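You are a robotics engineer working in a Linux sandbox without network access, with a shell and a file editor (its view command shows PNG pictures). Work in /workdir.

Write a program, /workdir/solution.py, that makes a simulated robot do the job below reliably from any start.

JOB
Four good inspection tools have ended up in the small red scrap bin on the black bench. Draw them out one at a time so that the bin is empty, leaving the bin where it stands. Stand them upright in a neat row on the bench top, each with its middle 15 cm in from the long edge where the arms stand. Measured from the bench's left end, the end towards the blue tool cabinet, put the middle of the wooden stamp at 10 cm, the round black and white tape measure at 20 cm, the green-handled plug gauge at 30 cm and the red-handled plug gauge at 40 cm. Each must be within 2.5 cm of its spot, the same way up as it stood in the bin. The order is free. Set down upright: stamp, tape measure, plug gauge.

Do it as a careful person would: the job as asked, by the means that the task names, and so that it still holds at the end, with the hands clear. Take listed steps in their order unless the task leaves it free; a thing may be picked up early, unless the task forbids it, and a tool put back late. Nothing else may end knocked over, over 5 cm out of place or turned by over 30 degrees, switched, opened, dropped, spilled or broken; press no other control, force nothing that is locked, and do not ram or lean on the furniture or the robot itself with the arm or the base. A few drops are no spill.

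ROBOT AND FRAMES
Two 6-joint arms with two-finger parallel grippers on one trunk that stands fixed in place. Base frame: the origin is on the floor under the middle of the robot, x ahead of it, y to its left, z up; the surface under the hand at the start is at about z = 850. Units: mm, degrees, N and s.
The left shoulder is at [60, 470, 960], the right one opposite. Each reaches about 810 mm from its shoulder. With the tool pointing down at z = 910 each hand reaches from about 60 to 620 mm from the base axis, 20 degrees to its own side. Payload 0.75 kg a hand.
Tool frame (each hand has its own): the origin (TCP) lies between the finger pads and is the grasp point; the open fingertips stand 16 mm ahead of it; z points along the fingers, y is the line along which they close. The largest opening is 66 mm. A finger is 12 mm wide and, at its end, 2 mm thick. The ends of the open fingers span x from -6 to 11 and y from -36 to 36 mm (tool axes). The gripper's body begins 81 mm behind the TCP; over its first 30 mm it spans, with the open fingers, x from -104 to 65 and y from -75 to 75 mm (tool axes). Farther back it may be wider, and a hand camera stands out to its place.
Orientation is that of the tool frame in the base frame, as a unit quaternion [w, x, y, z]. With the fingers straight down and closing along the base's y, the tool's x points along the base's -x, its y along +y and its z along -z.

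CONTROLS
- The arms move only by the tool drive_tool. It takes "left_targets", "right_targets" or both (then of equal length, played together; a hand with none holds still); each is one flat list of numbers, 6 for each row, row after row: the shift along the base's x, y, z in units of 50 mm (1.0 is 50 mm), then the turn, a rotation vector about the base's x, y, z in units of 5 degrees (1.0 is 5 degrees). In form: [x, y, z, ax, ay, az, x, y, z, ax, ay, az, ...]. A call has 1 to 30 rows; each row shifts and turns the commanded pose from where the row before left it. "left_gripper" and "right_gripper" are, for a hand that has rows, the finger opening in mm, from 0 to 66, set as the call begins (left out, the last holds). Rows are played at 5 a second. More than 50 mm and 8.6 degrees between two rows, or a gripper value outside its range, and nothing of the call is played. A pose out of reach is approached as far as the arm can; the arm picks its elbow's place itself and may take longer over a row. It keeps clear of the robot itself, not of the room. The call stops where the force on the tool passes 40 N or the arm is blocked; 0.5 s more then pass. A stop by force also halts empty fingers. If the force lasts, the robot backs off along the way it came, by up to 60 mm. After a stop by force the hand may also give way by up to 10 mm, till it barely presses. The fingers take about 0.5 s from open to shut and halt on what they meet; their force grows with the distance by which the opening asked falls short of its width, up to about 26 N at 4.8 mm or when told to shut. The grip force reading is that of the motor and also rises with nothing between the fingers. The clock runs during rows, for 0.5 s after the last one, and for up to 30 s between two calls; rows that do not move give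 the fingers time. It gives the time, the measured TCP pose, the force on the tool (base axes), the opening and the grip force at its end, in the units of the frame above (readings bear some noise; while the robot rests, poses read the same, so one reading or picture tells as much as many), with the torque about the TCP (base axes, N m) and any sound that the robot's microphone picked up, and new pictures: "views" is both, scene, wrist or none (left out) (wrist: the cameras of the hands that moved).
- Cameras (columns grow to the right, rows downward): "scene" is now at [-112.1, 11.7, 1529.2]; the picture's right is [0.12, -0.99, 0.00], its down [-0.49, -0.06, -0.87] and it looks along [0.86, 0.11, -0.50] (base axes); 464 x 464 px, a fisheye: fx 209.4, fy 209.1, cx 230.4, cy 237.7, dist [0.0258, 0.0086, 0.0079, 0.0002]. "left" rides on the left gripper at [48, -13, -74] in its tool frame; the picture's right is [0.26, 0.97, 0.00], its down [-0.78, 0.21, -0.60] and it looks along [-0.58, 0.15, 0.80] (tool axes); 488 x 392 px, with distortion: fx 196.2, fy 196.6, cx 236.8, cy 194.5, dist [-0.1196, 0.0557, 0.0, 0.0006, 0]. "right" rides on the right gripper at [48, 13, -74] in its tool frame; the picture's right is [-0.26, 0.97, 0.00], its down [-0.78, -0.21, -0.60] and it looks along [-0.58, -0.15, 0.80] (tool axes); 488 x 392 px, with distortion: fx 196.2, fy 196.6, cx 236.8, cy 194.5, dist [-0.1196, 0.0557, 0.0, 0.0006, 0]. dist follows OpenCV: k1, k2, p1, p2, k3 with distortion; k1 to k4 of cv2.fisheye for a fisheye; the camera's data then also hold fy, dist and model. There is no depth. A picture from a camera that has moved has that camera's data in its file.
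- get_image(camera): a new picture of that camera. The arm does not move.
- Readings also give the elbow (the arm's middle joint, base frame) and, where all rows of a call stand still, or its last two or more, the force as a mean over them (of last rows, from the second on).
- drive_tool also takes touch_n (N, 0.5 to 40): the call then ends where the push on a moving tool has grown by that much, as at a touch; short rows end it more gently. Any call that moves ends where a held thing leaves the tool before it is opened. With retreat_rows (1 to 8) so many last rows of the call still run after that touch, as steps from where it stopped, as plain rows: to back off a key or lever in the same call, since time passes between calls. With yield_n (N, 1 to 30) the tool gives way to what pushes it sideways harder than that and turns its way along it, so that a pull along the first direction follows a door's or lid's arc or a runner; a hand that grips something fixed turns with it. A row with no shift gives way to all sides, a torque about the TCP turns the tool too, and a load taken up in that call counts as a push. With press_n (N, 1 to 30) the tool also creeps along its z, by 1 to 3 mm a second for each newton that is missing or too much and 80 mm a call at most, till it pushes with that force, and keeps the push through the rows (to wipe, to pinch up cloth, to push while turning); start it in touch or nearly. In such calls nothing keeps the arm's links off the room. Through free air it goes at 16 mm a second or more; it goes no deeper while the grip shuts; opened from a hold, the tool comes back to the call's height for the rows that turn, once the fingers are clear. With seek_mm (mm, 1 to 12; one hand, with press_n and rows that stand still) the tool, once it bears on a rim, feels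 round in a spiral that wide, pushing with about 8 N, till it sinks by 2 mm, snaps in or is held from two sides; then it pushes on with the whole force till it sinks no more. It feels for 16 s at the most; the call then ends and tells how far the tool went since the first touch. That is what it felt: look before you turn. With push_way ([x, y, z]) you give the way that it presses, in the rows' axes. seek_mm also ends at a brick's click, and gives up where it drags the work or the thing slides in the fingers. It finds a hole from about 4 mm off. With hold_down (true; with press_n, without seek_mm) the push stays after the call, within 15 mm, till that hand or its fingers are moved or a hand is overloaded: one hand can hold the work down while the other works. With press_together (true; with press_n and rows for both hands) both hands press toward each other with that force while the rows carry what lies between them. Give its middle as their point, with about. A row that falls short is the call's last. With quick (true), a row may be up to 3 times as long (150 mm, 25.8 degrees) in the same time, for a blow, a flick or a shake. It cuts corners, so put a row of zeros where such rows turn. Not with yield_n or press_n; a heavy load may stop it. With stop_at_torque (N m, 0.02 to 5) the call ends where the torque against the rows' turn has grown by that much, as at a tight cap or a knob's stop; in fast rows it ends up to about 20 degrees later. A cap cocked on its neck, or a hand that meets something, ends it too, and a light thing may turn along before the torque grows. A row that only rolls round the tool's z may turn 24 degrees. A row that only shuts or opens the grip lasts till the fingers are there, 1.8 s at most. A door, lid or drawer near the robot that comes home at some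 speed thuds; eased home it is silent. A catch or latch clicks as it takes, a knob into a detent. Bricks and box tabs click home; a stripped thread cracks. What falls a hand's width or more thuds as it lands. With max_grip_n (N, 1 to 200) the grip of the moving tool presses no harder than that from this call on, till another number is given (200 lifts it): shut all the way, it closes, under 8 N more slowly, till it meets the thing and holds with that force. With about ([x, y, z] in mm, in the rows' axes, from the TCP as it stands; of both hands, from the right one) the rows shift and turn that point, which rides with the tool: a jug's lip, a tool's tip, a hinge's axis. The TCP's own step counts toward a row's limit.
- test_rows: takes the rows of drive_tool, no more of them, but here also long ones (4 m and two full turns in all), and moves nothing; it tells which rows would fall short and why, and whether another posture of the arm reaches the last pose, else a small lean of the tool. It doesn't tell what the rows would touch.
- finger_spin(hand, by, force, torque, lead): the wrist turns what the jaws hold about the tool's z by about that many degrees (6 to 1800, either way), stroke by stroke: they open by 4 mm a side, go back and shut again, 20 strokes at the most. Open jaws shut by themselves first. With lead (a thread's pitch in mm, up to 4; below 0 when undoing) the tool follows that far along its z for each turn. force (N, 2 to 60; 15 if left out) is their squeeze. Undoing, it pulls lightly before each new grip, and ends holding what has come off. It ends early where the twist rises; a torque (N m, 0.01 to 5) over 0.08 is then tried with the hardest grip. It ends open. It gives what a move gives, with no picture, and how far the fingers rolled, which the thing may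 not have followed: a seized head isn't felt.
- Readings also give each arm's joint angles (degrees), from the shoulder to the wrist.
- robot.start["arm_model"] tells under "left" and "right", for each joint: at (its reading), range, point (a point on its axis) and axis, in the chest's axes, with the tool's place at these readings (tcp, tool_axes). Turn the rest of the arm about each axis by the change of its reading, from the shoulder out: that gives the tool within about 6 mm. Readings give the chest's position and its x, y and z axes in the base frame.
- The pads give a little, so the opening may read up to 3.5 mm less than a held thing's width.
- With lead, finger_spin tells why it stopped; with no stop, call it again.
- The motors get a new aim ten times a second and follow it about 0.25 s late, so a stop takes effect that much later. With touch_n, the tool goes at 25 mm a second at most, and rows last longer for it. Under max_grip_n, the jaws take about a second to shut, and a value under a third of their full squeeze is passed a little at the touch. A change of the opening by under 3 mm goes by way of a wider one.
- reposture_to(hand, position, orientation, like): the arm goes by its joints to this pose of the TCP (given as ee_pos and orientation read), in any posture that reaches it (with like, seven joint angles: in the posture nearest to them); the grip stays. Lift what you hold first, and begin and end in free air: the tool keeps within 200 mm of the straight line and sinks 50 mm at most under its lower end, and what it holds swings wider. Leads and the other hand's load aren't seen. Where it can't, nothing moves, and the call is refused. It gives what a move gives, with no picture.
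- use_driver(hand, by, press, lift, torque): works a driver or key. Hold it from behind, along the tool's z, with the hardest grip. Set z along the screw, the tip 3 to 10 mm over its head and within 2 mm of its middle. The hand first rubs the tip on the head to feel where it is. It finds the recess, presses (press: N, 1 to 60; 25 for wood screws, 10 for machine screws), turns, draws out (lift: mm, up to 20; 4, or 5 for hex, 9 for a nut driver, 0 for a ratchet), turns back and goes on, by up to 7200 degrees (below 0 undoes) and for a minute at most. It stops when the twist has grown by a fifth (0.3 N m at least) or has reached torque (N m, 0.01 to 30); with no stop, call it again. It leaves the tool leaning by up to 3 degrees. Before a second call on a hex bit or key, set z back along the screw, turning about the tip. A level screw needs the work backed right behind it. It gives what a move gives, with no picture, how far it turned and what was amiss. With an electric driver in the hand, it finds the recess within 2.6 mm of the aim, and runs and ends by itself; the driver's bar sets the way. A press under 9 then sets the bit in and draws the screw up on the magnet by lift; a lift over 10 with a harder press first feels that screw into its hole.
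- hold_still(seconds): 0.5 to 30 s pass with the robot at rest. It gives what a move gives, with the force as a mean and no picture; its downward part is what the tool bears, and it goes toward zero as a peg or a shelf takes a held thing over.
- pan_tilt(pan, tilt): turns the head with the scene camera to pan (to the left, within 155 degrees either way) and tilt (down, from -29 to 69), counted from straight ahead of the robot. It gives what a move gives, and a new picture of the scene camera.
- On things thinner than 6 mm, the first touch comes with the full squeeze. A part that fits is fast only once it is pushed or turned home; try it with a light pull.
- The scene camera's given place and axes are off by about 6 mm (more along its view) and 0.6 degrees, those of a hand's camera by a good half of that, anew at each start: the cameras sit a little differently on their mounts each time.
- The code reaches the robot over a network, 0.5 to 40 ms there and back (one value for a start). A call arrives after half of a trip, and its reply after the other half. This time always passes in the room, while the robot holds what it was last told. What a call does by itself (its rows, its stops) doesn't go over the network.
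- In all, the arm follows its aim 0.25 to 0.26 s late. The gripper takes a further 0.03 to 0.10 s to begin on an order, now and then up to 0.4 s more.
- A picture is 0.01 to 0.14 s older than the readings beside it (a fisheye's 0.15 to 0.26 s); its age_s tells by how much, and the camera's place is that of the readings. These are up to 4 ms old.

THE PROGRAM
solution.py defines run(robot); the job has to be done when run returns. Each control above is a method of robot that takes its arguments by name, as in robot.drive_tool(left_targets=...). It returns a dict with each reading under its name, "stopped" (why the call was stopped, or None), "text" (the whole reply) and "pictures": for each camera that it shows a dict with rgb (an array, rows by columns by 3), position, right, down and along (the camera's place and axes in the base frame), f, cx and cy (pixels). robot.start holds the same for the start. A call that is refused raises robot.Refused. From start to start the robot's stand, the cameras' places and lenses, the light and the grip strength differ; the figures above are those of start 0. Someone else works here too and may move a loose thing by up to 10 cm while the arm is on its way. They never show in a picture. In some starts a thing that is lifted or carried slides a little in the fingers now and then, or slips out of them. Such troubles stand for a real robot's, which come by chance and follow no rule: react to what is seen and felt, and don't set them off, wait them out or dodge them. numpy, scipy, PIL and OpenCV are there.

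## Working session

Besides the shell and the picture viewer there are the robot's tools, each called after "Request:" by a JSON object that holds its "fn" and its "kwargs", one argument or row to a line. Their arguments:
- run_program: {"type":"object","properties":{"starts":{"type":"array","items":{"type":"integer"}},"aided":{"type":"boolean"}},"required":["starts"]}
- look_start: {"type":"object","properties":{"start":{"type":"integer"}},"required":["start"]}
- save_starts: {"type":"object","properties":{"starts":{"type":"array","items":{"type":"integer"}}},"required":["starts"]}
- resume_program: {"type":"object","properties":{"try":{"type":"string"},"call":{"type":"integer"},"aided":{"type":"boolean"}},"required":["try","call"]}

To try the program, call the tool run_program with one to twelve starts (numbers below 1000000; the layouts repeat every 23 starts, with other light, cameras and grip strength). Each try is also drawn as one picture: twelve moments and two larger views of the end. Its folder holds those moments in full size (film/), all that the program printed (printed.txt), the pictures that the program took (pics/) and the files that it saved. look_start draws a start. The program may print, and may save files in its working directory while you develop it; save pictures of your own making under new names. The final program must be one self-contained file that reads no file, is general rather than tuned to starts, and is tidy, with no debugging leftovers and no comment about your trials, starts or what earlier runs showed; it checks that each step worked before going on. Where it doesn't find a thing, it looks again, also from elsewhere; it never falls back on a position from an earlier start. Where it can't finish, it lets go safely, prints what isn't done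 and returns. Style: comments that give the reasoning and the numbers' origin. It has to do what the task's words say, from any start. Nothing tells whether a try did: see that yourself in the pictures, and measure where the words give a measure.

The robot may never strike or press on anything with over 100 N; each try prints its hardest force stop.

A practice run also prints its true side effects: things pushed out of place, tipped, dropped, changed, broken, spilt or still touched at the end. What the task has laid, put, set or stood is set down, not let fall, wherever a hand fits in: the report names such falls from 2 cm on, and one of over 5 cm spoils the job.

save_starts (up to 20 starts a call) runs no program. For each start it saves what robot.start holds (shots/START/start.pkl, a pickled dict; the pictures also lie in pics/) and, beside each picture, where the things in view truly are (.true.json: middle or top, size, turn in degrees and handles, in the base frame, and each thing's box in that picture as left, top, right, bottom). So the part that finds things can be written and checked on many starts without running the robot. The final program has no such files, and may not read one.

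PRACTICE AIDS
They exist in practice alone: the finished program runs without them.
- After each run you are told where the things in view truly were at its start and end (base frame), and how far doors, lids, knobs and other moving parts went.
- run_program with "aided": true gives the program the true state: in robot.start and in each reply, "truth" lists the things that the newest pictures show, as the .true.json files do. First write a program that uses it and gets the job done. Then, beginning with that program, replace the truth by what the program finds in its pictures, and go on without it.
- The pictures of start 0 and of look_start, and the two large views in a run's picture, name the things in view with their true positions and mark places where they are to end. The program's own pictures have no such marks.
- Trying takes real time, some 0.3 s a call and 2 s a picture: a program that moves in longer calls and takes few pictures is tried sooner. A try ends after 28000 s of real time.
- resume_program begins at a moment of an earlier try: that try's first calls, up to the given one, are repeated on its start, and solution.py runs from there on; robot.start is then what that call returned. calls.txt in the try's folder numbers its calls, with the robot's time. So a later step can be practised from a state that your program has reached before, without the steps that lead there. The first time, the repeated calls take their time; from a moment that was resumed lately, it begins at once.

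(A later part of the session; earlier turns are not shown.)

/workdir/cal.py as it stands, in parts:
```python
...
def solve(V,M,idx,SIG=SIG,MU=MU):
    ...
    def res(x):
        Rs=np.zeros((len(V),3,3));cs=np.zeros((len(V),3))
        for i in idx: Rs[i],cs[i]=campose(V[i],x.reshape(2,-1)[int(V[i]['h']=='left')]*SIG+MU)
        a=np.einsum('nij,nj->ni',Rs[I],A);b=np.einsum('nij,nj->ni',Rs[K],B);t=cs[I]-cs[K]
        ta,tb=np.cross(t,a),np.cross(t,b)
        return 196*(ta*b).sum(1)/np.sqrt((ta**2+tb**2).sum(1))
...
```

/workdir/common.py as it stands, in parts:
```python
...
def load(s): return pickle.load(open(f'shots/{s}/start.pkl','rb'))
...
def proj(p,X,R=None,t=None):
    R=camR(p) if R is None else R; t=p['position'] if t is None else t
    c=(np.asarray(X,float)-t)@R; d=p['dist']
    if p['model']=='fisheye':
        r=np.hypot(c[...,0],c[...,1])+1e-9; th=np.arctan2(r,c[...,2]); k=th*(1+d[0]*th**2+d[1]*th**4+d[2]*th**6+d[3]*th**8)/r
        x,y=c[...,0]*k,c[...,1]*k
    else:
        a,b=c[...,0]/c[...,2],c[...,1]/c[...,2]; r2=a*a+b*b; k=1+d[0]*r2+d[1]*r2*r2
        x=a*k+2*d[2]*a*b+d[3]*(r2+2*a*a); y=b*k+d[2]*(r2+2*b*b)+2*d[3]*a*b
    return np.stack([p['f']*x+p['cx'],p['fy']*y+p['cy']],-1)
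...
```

View /workdir/v/a.png

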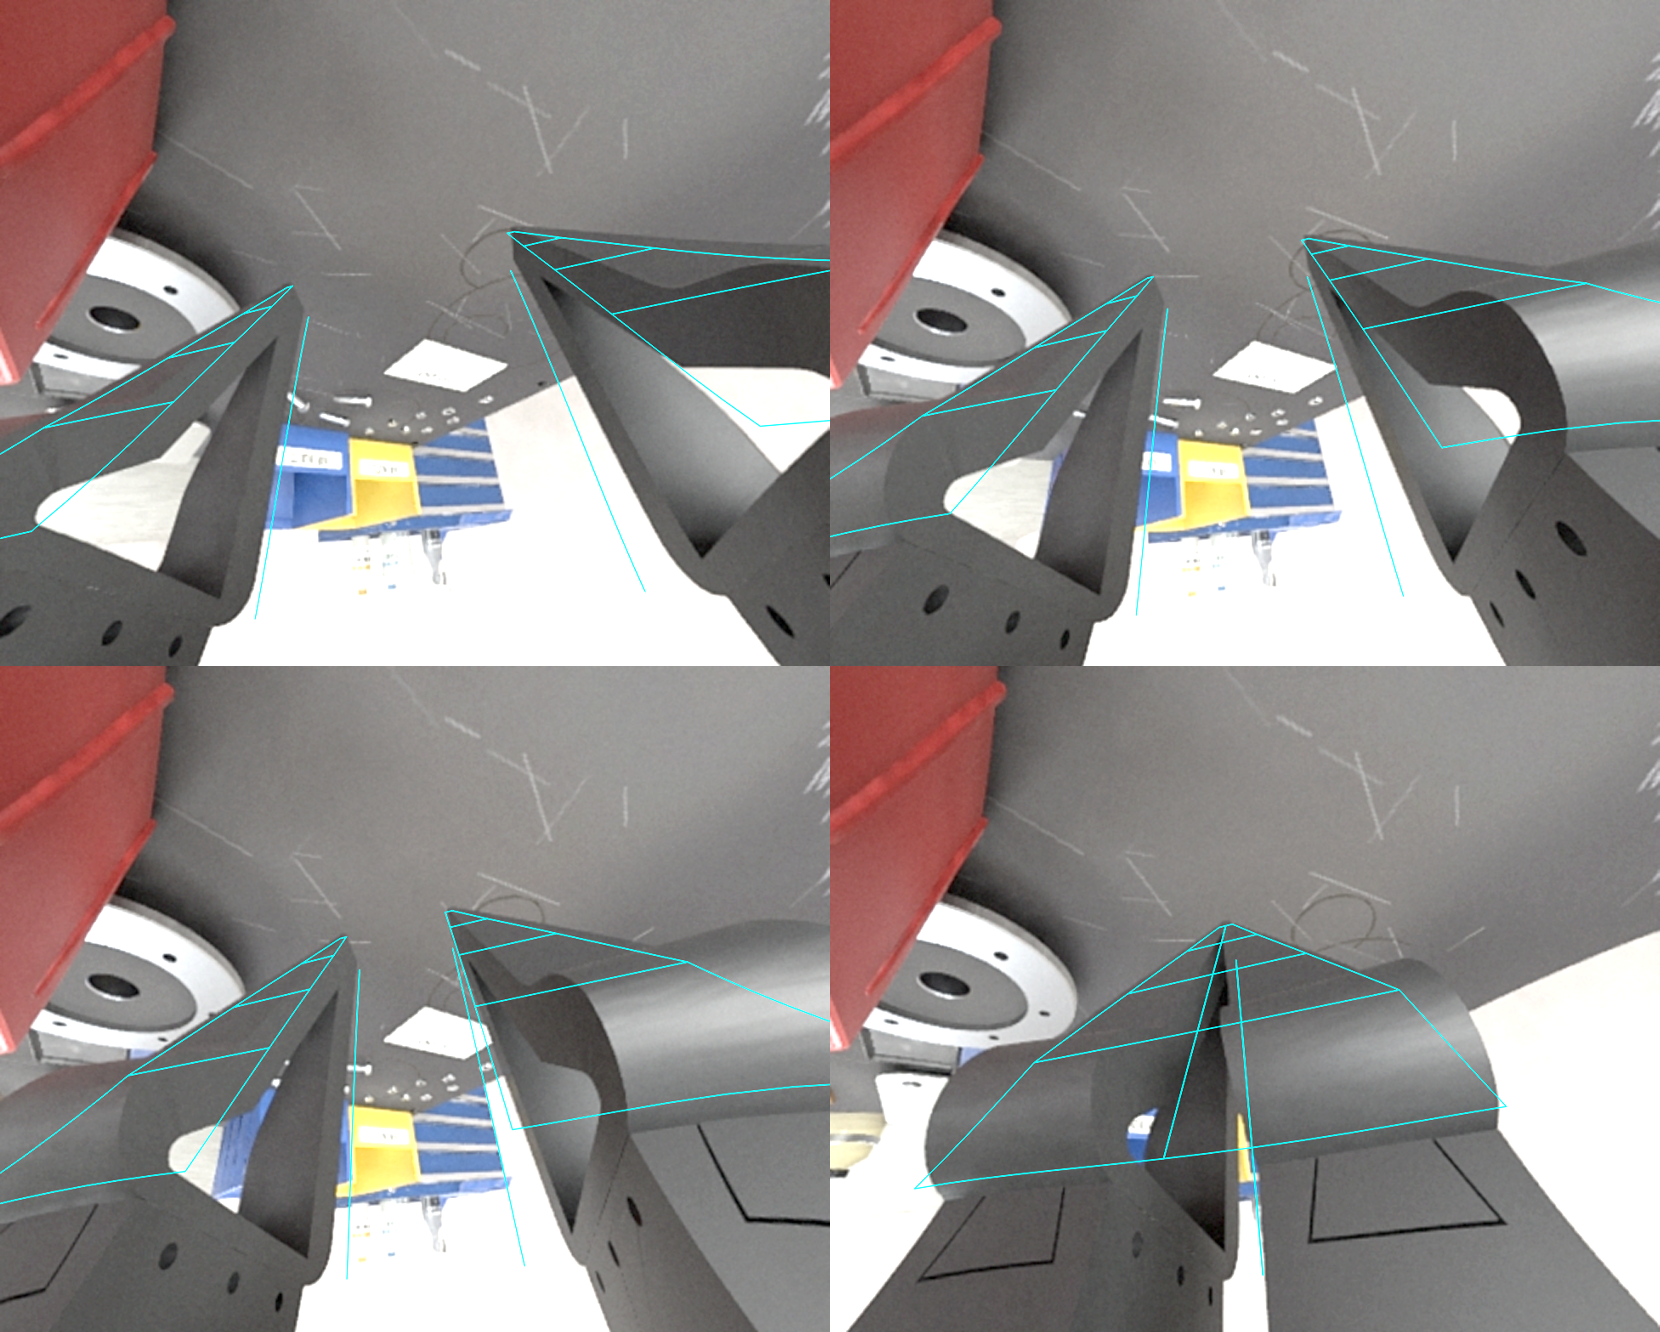

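```bash
mkdir -p /workdir/src; cd /workdir; cat > src/10_base.py <<'E'
import itertools
from collections import namedtuple

import cv2
import numpy as np
from scipy import ndimage, optimize
from scipy.spatial.transform import Rotation

# ---------------------------------------------------------------------------------------------
# Geometry. A pose is a 4 x 4 matrix in the base frame; lengths are in mm, angles in degrees.
# ---------------------------------------------------------------------------------------------

X, Y, Z = np.eye(3)
FINGERS_DOWN = np.diag([-1.0, 1.0, -1.0, 1.0])


def unit(v):
    return v / np.maximum(np.linalg.norm(v, axis=-1, keepdims=True), 1e-9)


def shift(by):
    pose = np.eye(4)
    pose[:3, 3] = by
    return pose


def turn(by, about=(0, 0, 0)):
    """The turn by a rotation vector about a point."""
    pose = np.eye(4)
    pose[:3, :3] = cv2.Rodrigues(np.radians(np.asarray(by, float)))[0]
    pose[:3, 3] = about - pose[:3, :3] @ about
    return pose


def inverse(pose):
    return np.linalg.inv(pose)


def apply(pose, points):
    return np.asarray(points, float) @ pose[:3, :3].T + pose[:3, 3]


def difference(start, end):
    """The shift and the rotation vector (base axes) that lead from one pose to another."""
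    rotation = Rotation.from_matrix(end[:3, :3] @ start[:3, :3].T)
    return end[:3, 3] - start[:3, 3], np.degrees(rotation.as_rotvec())


def moved(pose, by, turned=(0, 0, 0)):
    return shift(by) @ turn(turned, pose[:3, 3]) @ pose


def between(start, end, step_mm, step_deg):
    """Poses on the straight way from start (left out) to end, at most one step apart."""
    way, angle = difference(start, end)
    count = int(max(np.linalg.norm(way) / step_mm, np.linalg.norm(angle) / step_deg)) + 1
    return [moved(start, way * k / count, angle * k / count) for k in range(1, count + 1)]


def standing(place, yaw=0.0):
    return shift(place) @ turn(Z * yaw)


def hand_pose(place, yaw, lean=0.0):
    """Fingers down, the hand camera facing the compass way yaw, the fingertips swung that way
    by lean. The line along which the fingers close stays level."""
    return standing(place, yaw) @ turn(-Y * lean) @ FINGERS_DOWN


def heading(v):
    return np.degrees(np.arctan2(v[1], v[0]))


def angle_between(a, b):
    return np.degrees(np.arccos(np.clip(unit(a) @ unit(b), -1, 1)))


def wrap(angle, period=360):
    return (angle + period / 2) % period - period / 2


def grid(*axes):
    return np.array(list(itertools.product(*axes)), float)


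E
cat > src/20_arm.py <<'E'
# ---------------------------------------------------------------------------------------------
# The arms
# ---------------------------------------------------------------------------------------------


class Trouble(Exception):
    """A step has not worked; the message says which."""


class Link:
    """The robot together with its latest reply."""

    def __init__(self, robot):
        self.robot, self.reply = robot, robot.start

    def call(self, control, **arguments):
        try:
            self.reply = getattr(self.robot, control)(**arguments)
        except self.robot.Refused as refusal:
            raise Trouble(f"{control} was refused: {refusal}") from refusal
        return self.reply


class Arm:
    """One arm, driven in true poses: its readings are corrected by the errors found for it."""

    # The errors, with their usual sizes: the zero of each joint (degrees), the sag of each joint
    # (degrees for 100 mm of lever of the hand's weight), the camera's shift and its turn.
    ERROR_SIZES = np.array([1.2, 0.5, 0.4, 2.5, 2.5, 2.5, 0.001, 0.04, 0.1, 0.15, 0.15, 0.001,
                            3.5, 3.5, 3.5, 0.3, 0.3, 0.3])
    # Shoulder to wrist is 606 mm stretched; near that, friction reads as nearly 40 N of force.
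    SPAN = 592.0
    WRIST_BEND = 122.0  # the joint ends at 126

    def __init__(self, link, name):
        self.link, self.name = link, name
        self.side = 1 if name == "left" else -1
        model = link.reply["arm_model"][name]
        shoulder, elbow, wrist = (np.array(model["point"][k]) for k in (1, 3, 5))
        self.shoulder = shoulder + np.round(link.reply["chest position"])
        self.upper, self.fore = np.linalg.norm([elbow - shoulder, wrist - elbow], axis=1)
        self.hand = np.linalg.norm(model["tcp"] - wrist)
        self.errors = np.zeros(len(self.ERROR_SIZES))
        self.command = self.reading

    @property
    def reading(self):
        pose = shift(self.link.reply[self.name + "_ee_pos"])
        quaternion = self.link.reply[self.name + "_orientation"]
        pose[:3, :3] = Rotation.from_quat(np.roll(quaternion, -1)).as_matrix()
        return pose

    @property
    def pose(self):
        return self.correction(self.joints(self.reading), self.errors) @ self.reading

    @property
    def gap(self):
        return self.link.reply[self.name + "_finger_gap"]

    def bend(self, pose):
        """Where elbow and wrist are for a pose, with the elbow up, and the elbow's axis."""
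        wrist = pose[:3, 3] - self.hand * pose[:3, 2]
        out = wrist - self.shoulder
        span = min(np.linalg.norm(out), self.upper + self.fore - 0.1)
        along = (span ** 2 + self.upper ** 2 - self.fore ** 2) / (2 * span)
        out = unit(out)
        up = unit(Z - out[2] * out)
        elbow = self.shoulder + along * out + np.sqrt(max(self.upper ** 2 - along ** 2, 0)) * up
        return elbow, wrist, unit(np.array([-out[1], out[0], 0]))

    def spare_reach(self, pose):
        """How much nearer than its limits a pose is (mm; a degree at the wrist counts as 4)."""
        elbow, wrist, _ = self.bend(pose)
        return min(self.SPAN - np.linalg.norm(wrist - self.shoulder),
                   4 * (self.WRIST_BEND - angle_between(wrist - elbow, pose[:3, 2])))

    def joints(self, pose):
        """Each joint's axis, a point on it, and the lever of the hand's weight about it."""
        elbow, wrist, level = self.bend(pose)
        forearm, fingers = unit(wrist - elbow), pose[:3, 2]
        axes = np.array([Z, level, level, forearm, unit(np.cross(forearm, fingers)), fingers])
        points = np.array([self.shoulder, self.shoulder, elbow, wrist, wrist, wrist])
        weight = apply(pose, [-10, 0, -110])  # the middle of the gripper's body
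        return axes, points, np.sum(np.cross(weight - points, -Z) * axes, axis=1) / 100

    @staticmethod
    def correction(joints, errors):
        """The motion that takes the hand from where it is read to where it truly is."""
        axes, points, levers = joints
        motion = np.eye(4)
        for axis, point, angle in zip(axes, points, errors[:6] + errors[6:12] * levers):
            motion = motion @ turn(axis * angle, point)
        return motion

    def reading_for(self, pose):
        return inverse(self.correction(self.joints(pose), self.errors)) @ pose

    def drive(self, commands, gap=None, look=False):
        """Plays one row for each commanded pose. False if the arm was stopped on the way."""
        for first in range(0, len(commands), 30):
            rows = []
            for command in commands[first:first + 30]:
                way, angle = difference(self.command, command)
                rows += [*way / 50, *angle / 5]
                self.command = command
            arguments = {self.name + "_targets": [round(float(v), 5) for v in rows]}
            if gap is not None and first == 0:
                arguments[self.name + "_gripper"] = float(gap)
            if look and first + 30 >= len(commands):
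                arguments["views"] = "wrist"
            reply = self.link.call("drive_tool", **arguments)
            if reply["stopped"] or "out of reach" in reply["text"]:
                self.command = self.reading  # the robot has cut its command back to about here
            if reply["stopped"]:
                return False
        return True

    def follow(self, poses, step=25.0, gap=None, look=False):
        """Goes through true poses in straight lines, step mm a row."""
        commands = [self.command]
        for pose in poses:
            commands += between(commands[-1], self.reading_for(pose), step, min(8.0, step / 2))
        # A picture is older than the readings beside it, so the arm has to be at rest for it.
        return self.drive(commands[1:] + commands[-1:] * (2 * look), gap, look)

    def nudge(self, by, turned=(0, 0, 0), step=8.0):
        """Moves on from where the hand is, keeping the lag between command and hand."""
        return self.drive(between(self.command, moved(self.command, by, turned), step, 3.0))

    def settle(self, target, within=(2.0, 1.5, 2.5), tries=6):
        """Takes out the lag that friction leaves. within: mm along the tool's axes."""
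        for _ in range(tries):
            way, angle = difference(self.pose, target)
            if np.all(abs(way @ target[:3, :3]) < within) and np.linalg.norm(angle) < 2.0:
                return True
            if not self.nudge(0.9 * way, 0.7 * angle):
                break
        return False

    def set_gap(self, gap, rows=3, look=False):
        return self.drive([self.command] * rows, gap, look)


E
cat > src/30_view.py <<'E'
# ---------------------------------------------------------------------------------------------
# Pictures, and the calibration of the arms from them
# ---------------------------------------------------------------------------------------------


class View:
    """A picture with its camera's pose (x right, y down, z along the view)."""

    def __init__(self, picture, arm=None):
        self.rgb, self.arm = np.asarray(picture["rgb"]), arm
        self.fisheye = picture["model"] == "fisheye"
        self.dist = np.array(picture["dist"], float)
        self.lens = np.array([[picture["f"], 0, picture["cx"]],
                              [0, picture["fy"], picture["cy"]], [0, 0, 1]])
        self.pose = shift(picture["position"])
        self.pose[:3, :3] = np.transpose([picture[k] for k in ("right", "down", "along")])
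        if arm:
            self.reading, self.gap = arm.reading, arm.gap
            self.joints = arm.joints(self.reading)
            self.mount = inverse(self.reading) @ self.pose
            self.correct(arm.errors)

    def correct(self, errors):
        self.hand = Arm.correction(self.joints, errors) @ self.reading
        self.pose = self.hand @ shift(errors[12:15]) @ self.mount @ turn(errors[15:18])

    def rays(self, pixels):
        """Unit directions of pixels, in the camera's axes."""
        pixels = np.asarray(pixels, float).reshape(-1, 1, 2)
        if self.fisheye:
            flat = cv2.fisheye.undistortPoints(pixels, self.lens, self.dist)
        else:
            flat = cv2.undistortPointsIter(pixels, self.lens, self.dist, None, None, (3, 50, 1e-6))
        return unit(np.c_[flat[:, 0], np.ones(len(flat))])

    def project(self, points):
        """The pixels of points (any shape, last axis 3), and which of them are in the picture."""
        x, y, z = np.moveaxis((points - self.pose[:3, 3]) @ self.pose[:3, :3], -1, 0)
        off = np.hypot(x, y) + 1e-9
        ahead = z > 0.3 * off
        if self.fisheye:
            angle = np.arctan2(off, z)
            scale = angle * np.polyval([*self.dist[::-1], 1], angle ** 2) / off
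            u, v = x * scale, y * scale
        else:
            k1, k2, p1, p2, k3 = self.dist
            x, y = np.array([x, y]) / np.maximum(z, 0.3 * off)
            r2 = x * x + y * y
            scale = 1 + r2 * (k1 + r2 * (k2 + r2 * k3)) + 2 * (p1 * y + p2 * x)
            u, v = x * scale + p2 * r2, y * scale + p1 * r2
        u, v = self.lens[0, 0] * u + self.lens[0, 2], self.lens[1, 1] * v + self.lens[1, 2]
        rows, columns = self.rgb.shape[:2]
        return np.stack([u, v], -1), ahead & (u > 0) & (u < columns - 1) & (v > 0) & (v < rows - 1)


def features(view):
    """SIFT points of a view: pixels, rays and descriptors."""
    # The square root brings out the scratches on the black bench.
    grey = np.sqrt(cv2.cvtColor(view.rgb, cv2.COLOR_RGB2GRAY) * 255.0).astype(np.uint8)
    sift = cv2.SIFT_create(1200, 3, 0.012, 12, 1.4, enable_precise_upscale=True)
    points, looks = sift.detectAndCompute(grey, None)
    pixels = np.array([point.pt for point in points])
    return pixels, view.rays(pixels), unit(np.sqrt(looks))


def matched_rays(first, second):
    """The rays of those points that two views share and that fit one camera motion."""
    (pixels_a, rays_a, looks_a), (pixels_b, rays_b, looks_b) = first, second
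    unlike = 1 - looks_a @ looks_b.T
    mate = unlike.argmin(axis=1)
    best, next_best = np.partition(unlike, 1, axis=1)[:, :2].T
    good = (unlike.argmin(axis=0)[mate] == np.arange(len(mate))) & (best < 0.64 * next_best)
    good &= np.linalg.norm(pixels_a - pixels_b[mate], axis=1) > 3  # what stands still is a finger
    a, b = rays_a[good], rays_b[mate[good]]
    if len(a) >= 12:
        fits = cv2.findEssentialMat(a[:, :2] / a[:, 2:], b[:, :2] / b[:, 2:], np.eye(3),
                                    cv2.RANSAC, 0.99, 0.008, 200)[1]  # 0.008 is 1.5 px
        if fits is not None and fits.sum() >= 12:
            return a[fits[:, 0] > 0], b[fits[:, 0] > 0]
    return a[:0], b[:0]


def calibrate(arms, views):
    """Finds the errors of both arms: those with which the two rays to each point that two views
    share meet. Returns the points where they meet."""
    found = [features(view) for view in views]
    pairs = list(itertools.combinations(range(len(views)), 2))
    matches = [matched_rays(found[i], found[j]) for i, j in pairs]
    first, second = np.repeat(pairs, [len(a) for a, _ in matches], axis=0).T
    rays_a, rays_b = (np.vstack(rays) for rays in zip(*matches))

    def sight_lines(scaled):
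        for arm, errors in zip(arms, scaled.reshape(len(arms), -1)):
            arm.errors = errors * Arm.ERROR_SIZES
        for view in views:
            view.correct(view.arm.errors)
        poses = np.array([view.pose for view in views])
        return (poses[first, :3, 3], np.einsum("nij,nj->ni", poses[first, :3, :3], rays_a),
                poses[second, :3, 3], np.einsum("nij,nj->ni", poses[second, :3, :3], rays_b))

    def misses(scaled):
        """By how many pixels each two rays miss one another."""
        from_a, a, from_b, b = sight_lines(scaled)
        across_a, across_b = np.cross(from_a - from_b, a), np.cross(from_a - from_b, b)
        size = np.sqrt(np.sum(across_a ** 2 + across_b ** 2, axis=1)) + 1e-9
        return views[0].lens[0, 0] * np.sum(across_a * b, axis=1) / size

    # Gauss-Newton steps. Each error is drawn to zero by its usual size, and false matches lose
    # their weight as the allowed miss shrinks to the half pixel that good matches have.
    scaled = np.zeros(len(arms) * len(Arm.ERROR_SIZES))
    each = np.eye(len(scaled))
    for allowed in (10, 8, 5, 3, 2, 1.5, 1, 0.7, 0.5, 0.5, 0.5, 0.5):
        miss = misses(scaled)
        slopes = np.array([(misses(scaled + 1e-3 * one) - miss) / 1e-3 for one in each])
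        weighted = slopes / (allowed ** 2 + miss ** 2)
        scaled -= np.linalg.solve(weighted @ slopes.T + each, weighted @ miss + scaled)

    good = abs(misses(scaled)) < 1
    from_a, a, from_b, b = (part[good] for part in sight_lines(scaled))
    normal = np.cross(a, b)
    spread = np.sum(normal ** 2, axis=1) + 1e-12
    depth = np.sum(np.cross(from_b - from_a, b) * normal, axis=1) / spread
    return (from_a + a * depth[:, None])[spread > 0.03]  # rays under 10 degrees apart: no depth


E
cat > src/50_plan.py <<'E'
# ---------------------------------------------------------------------------------------------
# Room for the hand
# ---------------------------------------------------------------------------------------------

# A finger's outline as the hand cameras show it: tool z, lowest and highest tool x, thickness.
FINGER = np.array([[-81, -22, 30, 42], [-60, -20, 28, 28], [-42, -16, 24, 27],
                   [-20, -11, 14, 18], [16, -4, 8, 3]], float)


def finger_points(gap, sides=(-1, 1)):
    points = []
    for z in np.linspace(-81, 16, 17):
        low, high, thick = (np.interp(z, FINGER[:, 0], column) for column in FINGER.T[1:])
        across = np.outer(sides, [gap / 2, gap / 2 + thick]).ravel()
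        points.append(grid(np.linspace(low, high, 3), across, [z]))
    return np.vstack(points)


# The face of the gripper's body, and its sides a little farther back.
BODY_POINTS = np.vstack([grid(np.linspace(-104, 65, 15), np.linspace(-75, 75, 14), [-81]),
                         grid(np.linspace(-104, 65, 8), np.linspace(-75, 75, 7), [-111])])


def clearance(points, solids):
    """The least distance from points to solids, which are pairs of a pose and its boxes."""
    least = np.inf
    for pose, boxes in solids:
        own = ((points - pose[:3, 3]) @ pose[:3, :3])[:, None]
        beyond = np.maximum(boxes[:, :3] - own, own - boxes[:, 3:])
        distance = np.linalg.norm(np.maximum(beyond, 0), axis=2) + np.minimum(beyond.max(axis=2), 0)
        least = min(least, distance.min())
    return least


E
cat > proto_job.py <<'E'
SURVEY={'right':[((300,-330,1100),0,-15),((370,-170,1090),0,-15),((330,-130,1070),-35,0),((420,-130,1070),20,20),((390,-170,1070),60,0),((350,-150,1080),100,-15),((400,-200,1080),95,20),((350,-60,1070),45,15),((300,-400,1100),25,0)],
 'left':[((300,380,1100),0,-18),((400,270,1100),0,-18),((380,250,1060),40,0),((420,180,1060),-20,20),((380,200,1070),-60,0),((360,220,1080),-100,-18),((380,150,1070),-95,20),((350,60,1070),-45,15),((300,400,1100),-25,0)]}
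GRIP={'rubber stamp':(58,33),'tape measure':(55,32),'green plug gauge':(94,16),'red plug gauge':(94,16)}
def job(robot):
    link=Link(robot); A={n:Arm(link,n) for n in('right','left')}; views=[]
    def look(a): return View(link.reply['pictures'][a.name],a)
    link.call('pan_tilt',pan=0,tilt=55)
    A['left'].follow([hand_pose(*SURVEY['left'][0])])
    for n,a in A.items():
        for s in SURVEY[n]:
            a.follow([hand_pose(*s)],35,look=True); views.append(look(a))
    pts=calibrate(list(A.values()),views)
    def tr(name,cam):
        for c in (cam,'scene'):
            for t in link.call('get_image',camera=c)['truth']:
                if t['name']==name: return t
    def say(tag,name,a):
        t=tr(name,a.name)
        robot.note(tag,name[:5],a.name[0],a.pose[:3,3].round(1),a.gap,t and (t['centre'],t['yaw'],t['tilt'],t['foot_top_z'],apply(inverse(a.pose),t['centre']).round()),link.reply[a.name+'_wrist_force'])
        return t
    edge=tr('scrap tray','scene')['centre'][0]-130
    def move(name,a,yaw,lean,dest,yaw2,inbin):
        h,w=GRIP[name]
        if name=='tape measure' and not inbin: h=44
        t=say('see',name,a)
        for k in range(3):
            P=np.r_[t['centre'][:2],t['foot_top_z'][0]+h]
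            G=hand_pose(P,yaw,lean); H=moved(G,Z*((1012 if inbin else 995)-P[2]))
            a.follow([moved(H,Z*25),H] if k==0 else [H],gap=w+20 if inbin else w+30)
            a.settle(H,(3,3,8),2)
            t2=say('hover',name,a)
            if np.linalg.norm(np.subtract(t2['centre'],t['centre']))<3: break
            t=t2; robot.note('MOVED')
        if t['tilt']>20: robot.note('FALLEN'); return False
        a.nudge(G[:3,3]+Z*20-a.pose[:3,3]); a.settle(moved(G,Z*15),(2,1.5,10),2); a.settle(G)
        say('at',name,a)
        a.set_gap(0,4); say('shut',name,a)
        a.nudge(Z*30); say('lift',name,a)
        D=hand_pose([*dest,850+h],yaw2,lean)
        if inbin:
            U=moved(G,Z*148); a.follow([U],15); say('up',name,a)
            O=hand_pose([min(dest[0],400),-35,U[2,3]],yaw2,lean)
            while a.spare_reach(O)<0: O=moved(O,[0,0,0],-2*a.bend(O)[2])
            a.follow([O],20); say('out',name,a)
            a.follow([moved(D,Z*90),moved(D,Z*30)],15)
        else:
            a.follow([moved(G,Z*30),hand_pose([P[0],dest[1],850+h+25],yaw2,lean),moved(D,Z*25)],20)
        a.settle(moved(D,Z*14),(2,2,6),4); say('over',name,a)
        for k in range(8):
            a.nudge(-Z*4); robot.note('   dn',(a.pose[:3,3]-D[:3,3]).round(1),link.reply[a.name+'_wrist_force'],link.reply[a.name+'_wrist_torque'])
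        say('down',name,a)
        a.set_gap(w+24); say('open',name,a)
        a.follow([moved(D,Z*(1005-D[2,3]))],12); say('clear',name,a)
        a.follow([moved(D,[-30,a.side*30,1040-D[2,3]]),hand_pose([300,a.side*330,1070],-a.side*40)],35)
        return True
    R,L=A['right'],A['left']; st=(min(edge+65,350),0)
    move('green plug gauge',R,45,20,st,45,True) and move('green plug gauge',L,-60,20,(edge+150,100),-50,False)
    move('red plug gauge',R,0,22,(edge+150,0),50,True)
    move('rubber stamp',R,45,0,st,45,True) and move('rubber stamp',L,-50,10,(edge+150,300),-50,False)
    move('tape measure',R,90,0,st,90,True) and move('tape measure',L,-90,10,(edge+150,200),-90,False)
    link.call('get_image',camera='scene')
E
cat > recorder.py <<'E'


class Recorder:
    def __init__(self, robot):
        self.robot, self.start, self.Refused = robot, robot.start, robot.Refused
        self.log = [("start", {}, robot.start)]
        self.notes = open("notes.txt", "w")
    def note(self, *a):
        print(len(self.log) - 1, *a, file=self.notes, flush=True)
    def __getattr__(self, name):
        def call(**kw):
            r = getattr(self.robot, name)(**kw)
            self.log.append((name, kw, r))
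            odd = {k: v for k, v in r.items() if k not in self.start and "allow a turn" not in k and "mean force" not in k}
            if r["stopped"] or odd: self.note("!!", r["stopped"], odd)
            return r
        return call

_job = globals().get("job") or run
def run(robot):
    import pickle, traceback, time
    np.set_printoptions(suppress=True, precision=1, linewidth=200)
    rec = Recorder(robot); globals()["note"] = rec.note
    globals()["print"] = lambda *a, **k: __import__("builtins").print(*a, **k) if k else (rec.note("PRINT", *a), __import__("builtins").print(*a))
    try: _job(rec)
    except Exception: rec.note(traceback.format_exc()); raise
    finally: rec.note("cpu", time.process_time()); pickle.dump(rec.log, open("log.pkl", "wb"))
E
cat src/10_base.py src/20_arm.py src/30_view.py proto_job.py recorder.py > solution.py; python3 -c "
from solution import *
from common import load
class R: start=load(0)
for n in SURVEY:
    a=Arm(Link(R),n); print([round(a.spare_reach(hand_pose(*s))) for s in SURVEY[n]], a.bend(a.reading)[0], R.start[n+'_elbow'])
"; df -h . | tail -1
```

```text
[53, 22, 59, 66, 49, 31, 87, 48, 99] [ 130.34 -384.07 1244.94] [130.0, -384.1, 1245.1]
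[40, 13, 101, 101, 71, 62, 84, 48, 99] [ 155.62  345.52 1222.55] [156.1, 345.1, 1222.1]
/dev/vda        252G  2.2G   79G   3% /
```

Request:
{"fn": "run_program", "kwargs": {
  "starts": [0],
  "aided": true
}}

```text
start 0: the program crashed; ended at 55 s after 22 calls; force stops 0; side effects: none; picture: runs/006_start0/film.png
truly, at the start (base frame, mm): rubber stamp middle [355.0, -170.0, 893.0], turned -90.0 degrees; bench front strip top [425.0, -450.0, 850.0], turned -90.0 degrees; tape measure middle [420.0, -170.0, 887.0], turned -90.0 degrees; green plug gauge middle [490.0, -140.0, 911.0], turned -90.0 degrees; red plug gauge middle [490.0, -200.0, 911.0], turned -90.0 degrees; scrap tray middle [430.0, -170.0, 912.0], turned -90.0 degrees; job card middle [630.0, 210.0, 851.0], turned -87.0 degrees; drilled flange middle [660.0, -100.0, 866.0], turned -145.0 degrees; scrubbing brush middle [647.0, -325.0, 892.0], turned 0.0 degrees
truly, at the end (base frame, mm): rubber stamp middle [355.0, -170.0, 893.0], turned -90.0 degrees; bench front strip top [425.0, -450.0, 850.0], turned -90.0 degrees; tape measure middle [420.0, -170.0, 887.0], turned -90.0 degrees; green plug gauge middle [490.0, -140.0, 911.0], turned -90.0 degrees; red plug gauge middle [490.0, -200.0, 911.0], turned -90.0 degrees; scrap tray middle [430.0, -170.0, 912.0], turned -90.0 degrees; scrubbing brush middle [647.0, -325.0, 892.0], turned 0.0 degrees
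Traceback (most recent call last):
  File "solution.py", line 440, in run
    try: _job(rec)
         ~~~~^^^^^
  File "solution.py", line 411, in job
    move('green plug gauge',R,45,20,st,45,True) and move('green plug gauge',L,-60,20,(edge+150,100),-50,False)
    ~~~~^^^^^^^^^^^^^^^^^^^^^^^^^^^^^^^^^^^^^^^
  File "solution.py", line 379, in move
    t=say('see',name,a)
  File "solution.py", line 373, in say
    robot.note(tag,name[:5],a.name[0],a.pose[:3,3].round(1),a.gap,t and (t['centre'],t['yaw'],t['tilt'],t['foot_top_z'],apply(inverse(a.pose),t['centre']).round()),link.reply[a.name+'_wrist_force'])
                                      ^^^^^^
  File "solution.py", line 140, in pose
    return self.correction(self.joints(self.reading), self.errors) @ self.reading
                                       ^^^^^^^^^^^^
  File "solution.py", line 133, in reading
    pose = shift(self.link.reply[self.name + "_ee_pos"])
                 ~~~~~~~~~~~~~~~^^^^^^^^^^^^^^^^^^^^^^^
KeyError: 'right_ee_pos'
```

```bash
cd /workdir; python3 - <<'E'
s=open('src/20_arm.py').read()
s=s.replace('self.reply = getattr(self.robot, control)(**arguments)','self.reply = {**self.reply, **getattr(self.robot, control)(**arguments)}').replace('together with its latest reply','together with its latest readings')
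open('src/20_arm.py','w').write(s)
E
cat src/10_base.py src/20_arm.py src/30_view.py proto_job.py recorder.py > solution.py
```

```text
(no output)
```

Request:
{"fn": "run_program", "kwargs": {
  "starts": [0],
  "aided": true
}}

```text
start 0: the program ran to its end; ended at 267 s after 238 calls; force stops 0; side effects: none; picture: runs/007_start0/film.png
truly, at the start (base frame, mm): rubber stamp middle [355.0, -170.0, 893.0], turned -90.0 degrees; bench front strip top [425.0, -450.0, 850.0], turned -90.0 degrees; tape measure middle [420.0, -170.0, 887.0], turned -90.0 degrees; green plug gauge middle [490.0, -140.0, 911.0], turned -90.0 degrees; red plug gauge middle [490.0, -200.0, 911.0], turned -90.0 degrees; scrap tray middle [430.0, -170.0, 912.0], turned -90.0 degrees; job card middle [630.0, 210.0, 851.0], turned -87.0 degrees; drilled flange middle [660.0, -100.0, 866.0], turned -145.0 degrees; scrubbing brush middle [647.0, -325.0, 892.0], turned 0.0 degrees
truly, at the end (base frame, mm): rubber stamp middle [457.0, 298.0, 889.0], turned -91.0 degrees; bench front strip top [425.0, -450.0, 850.0], turned -90.0 degrees; tape measure middle [453.0, 197.0, 883.0], turned -90.0 degrees; green plug gauge middle [453.0, 97.0, 907.0], turned -49.0 degrees; red plug gauge middle [449.0, 0.0, 907.0], turned -40.0 degrees; scrap tray middle [430.0, -170.0, 912.0], turned -90.0 degrees; scrubbing brush middle [647.0, -325.0, 892.0], turned 0.0 degrees; job card middle [630.0, 210.0, 851.0], turned -87.0 degrees
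```

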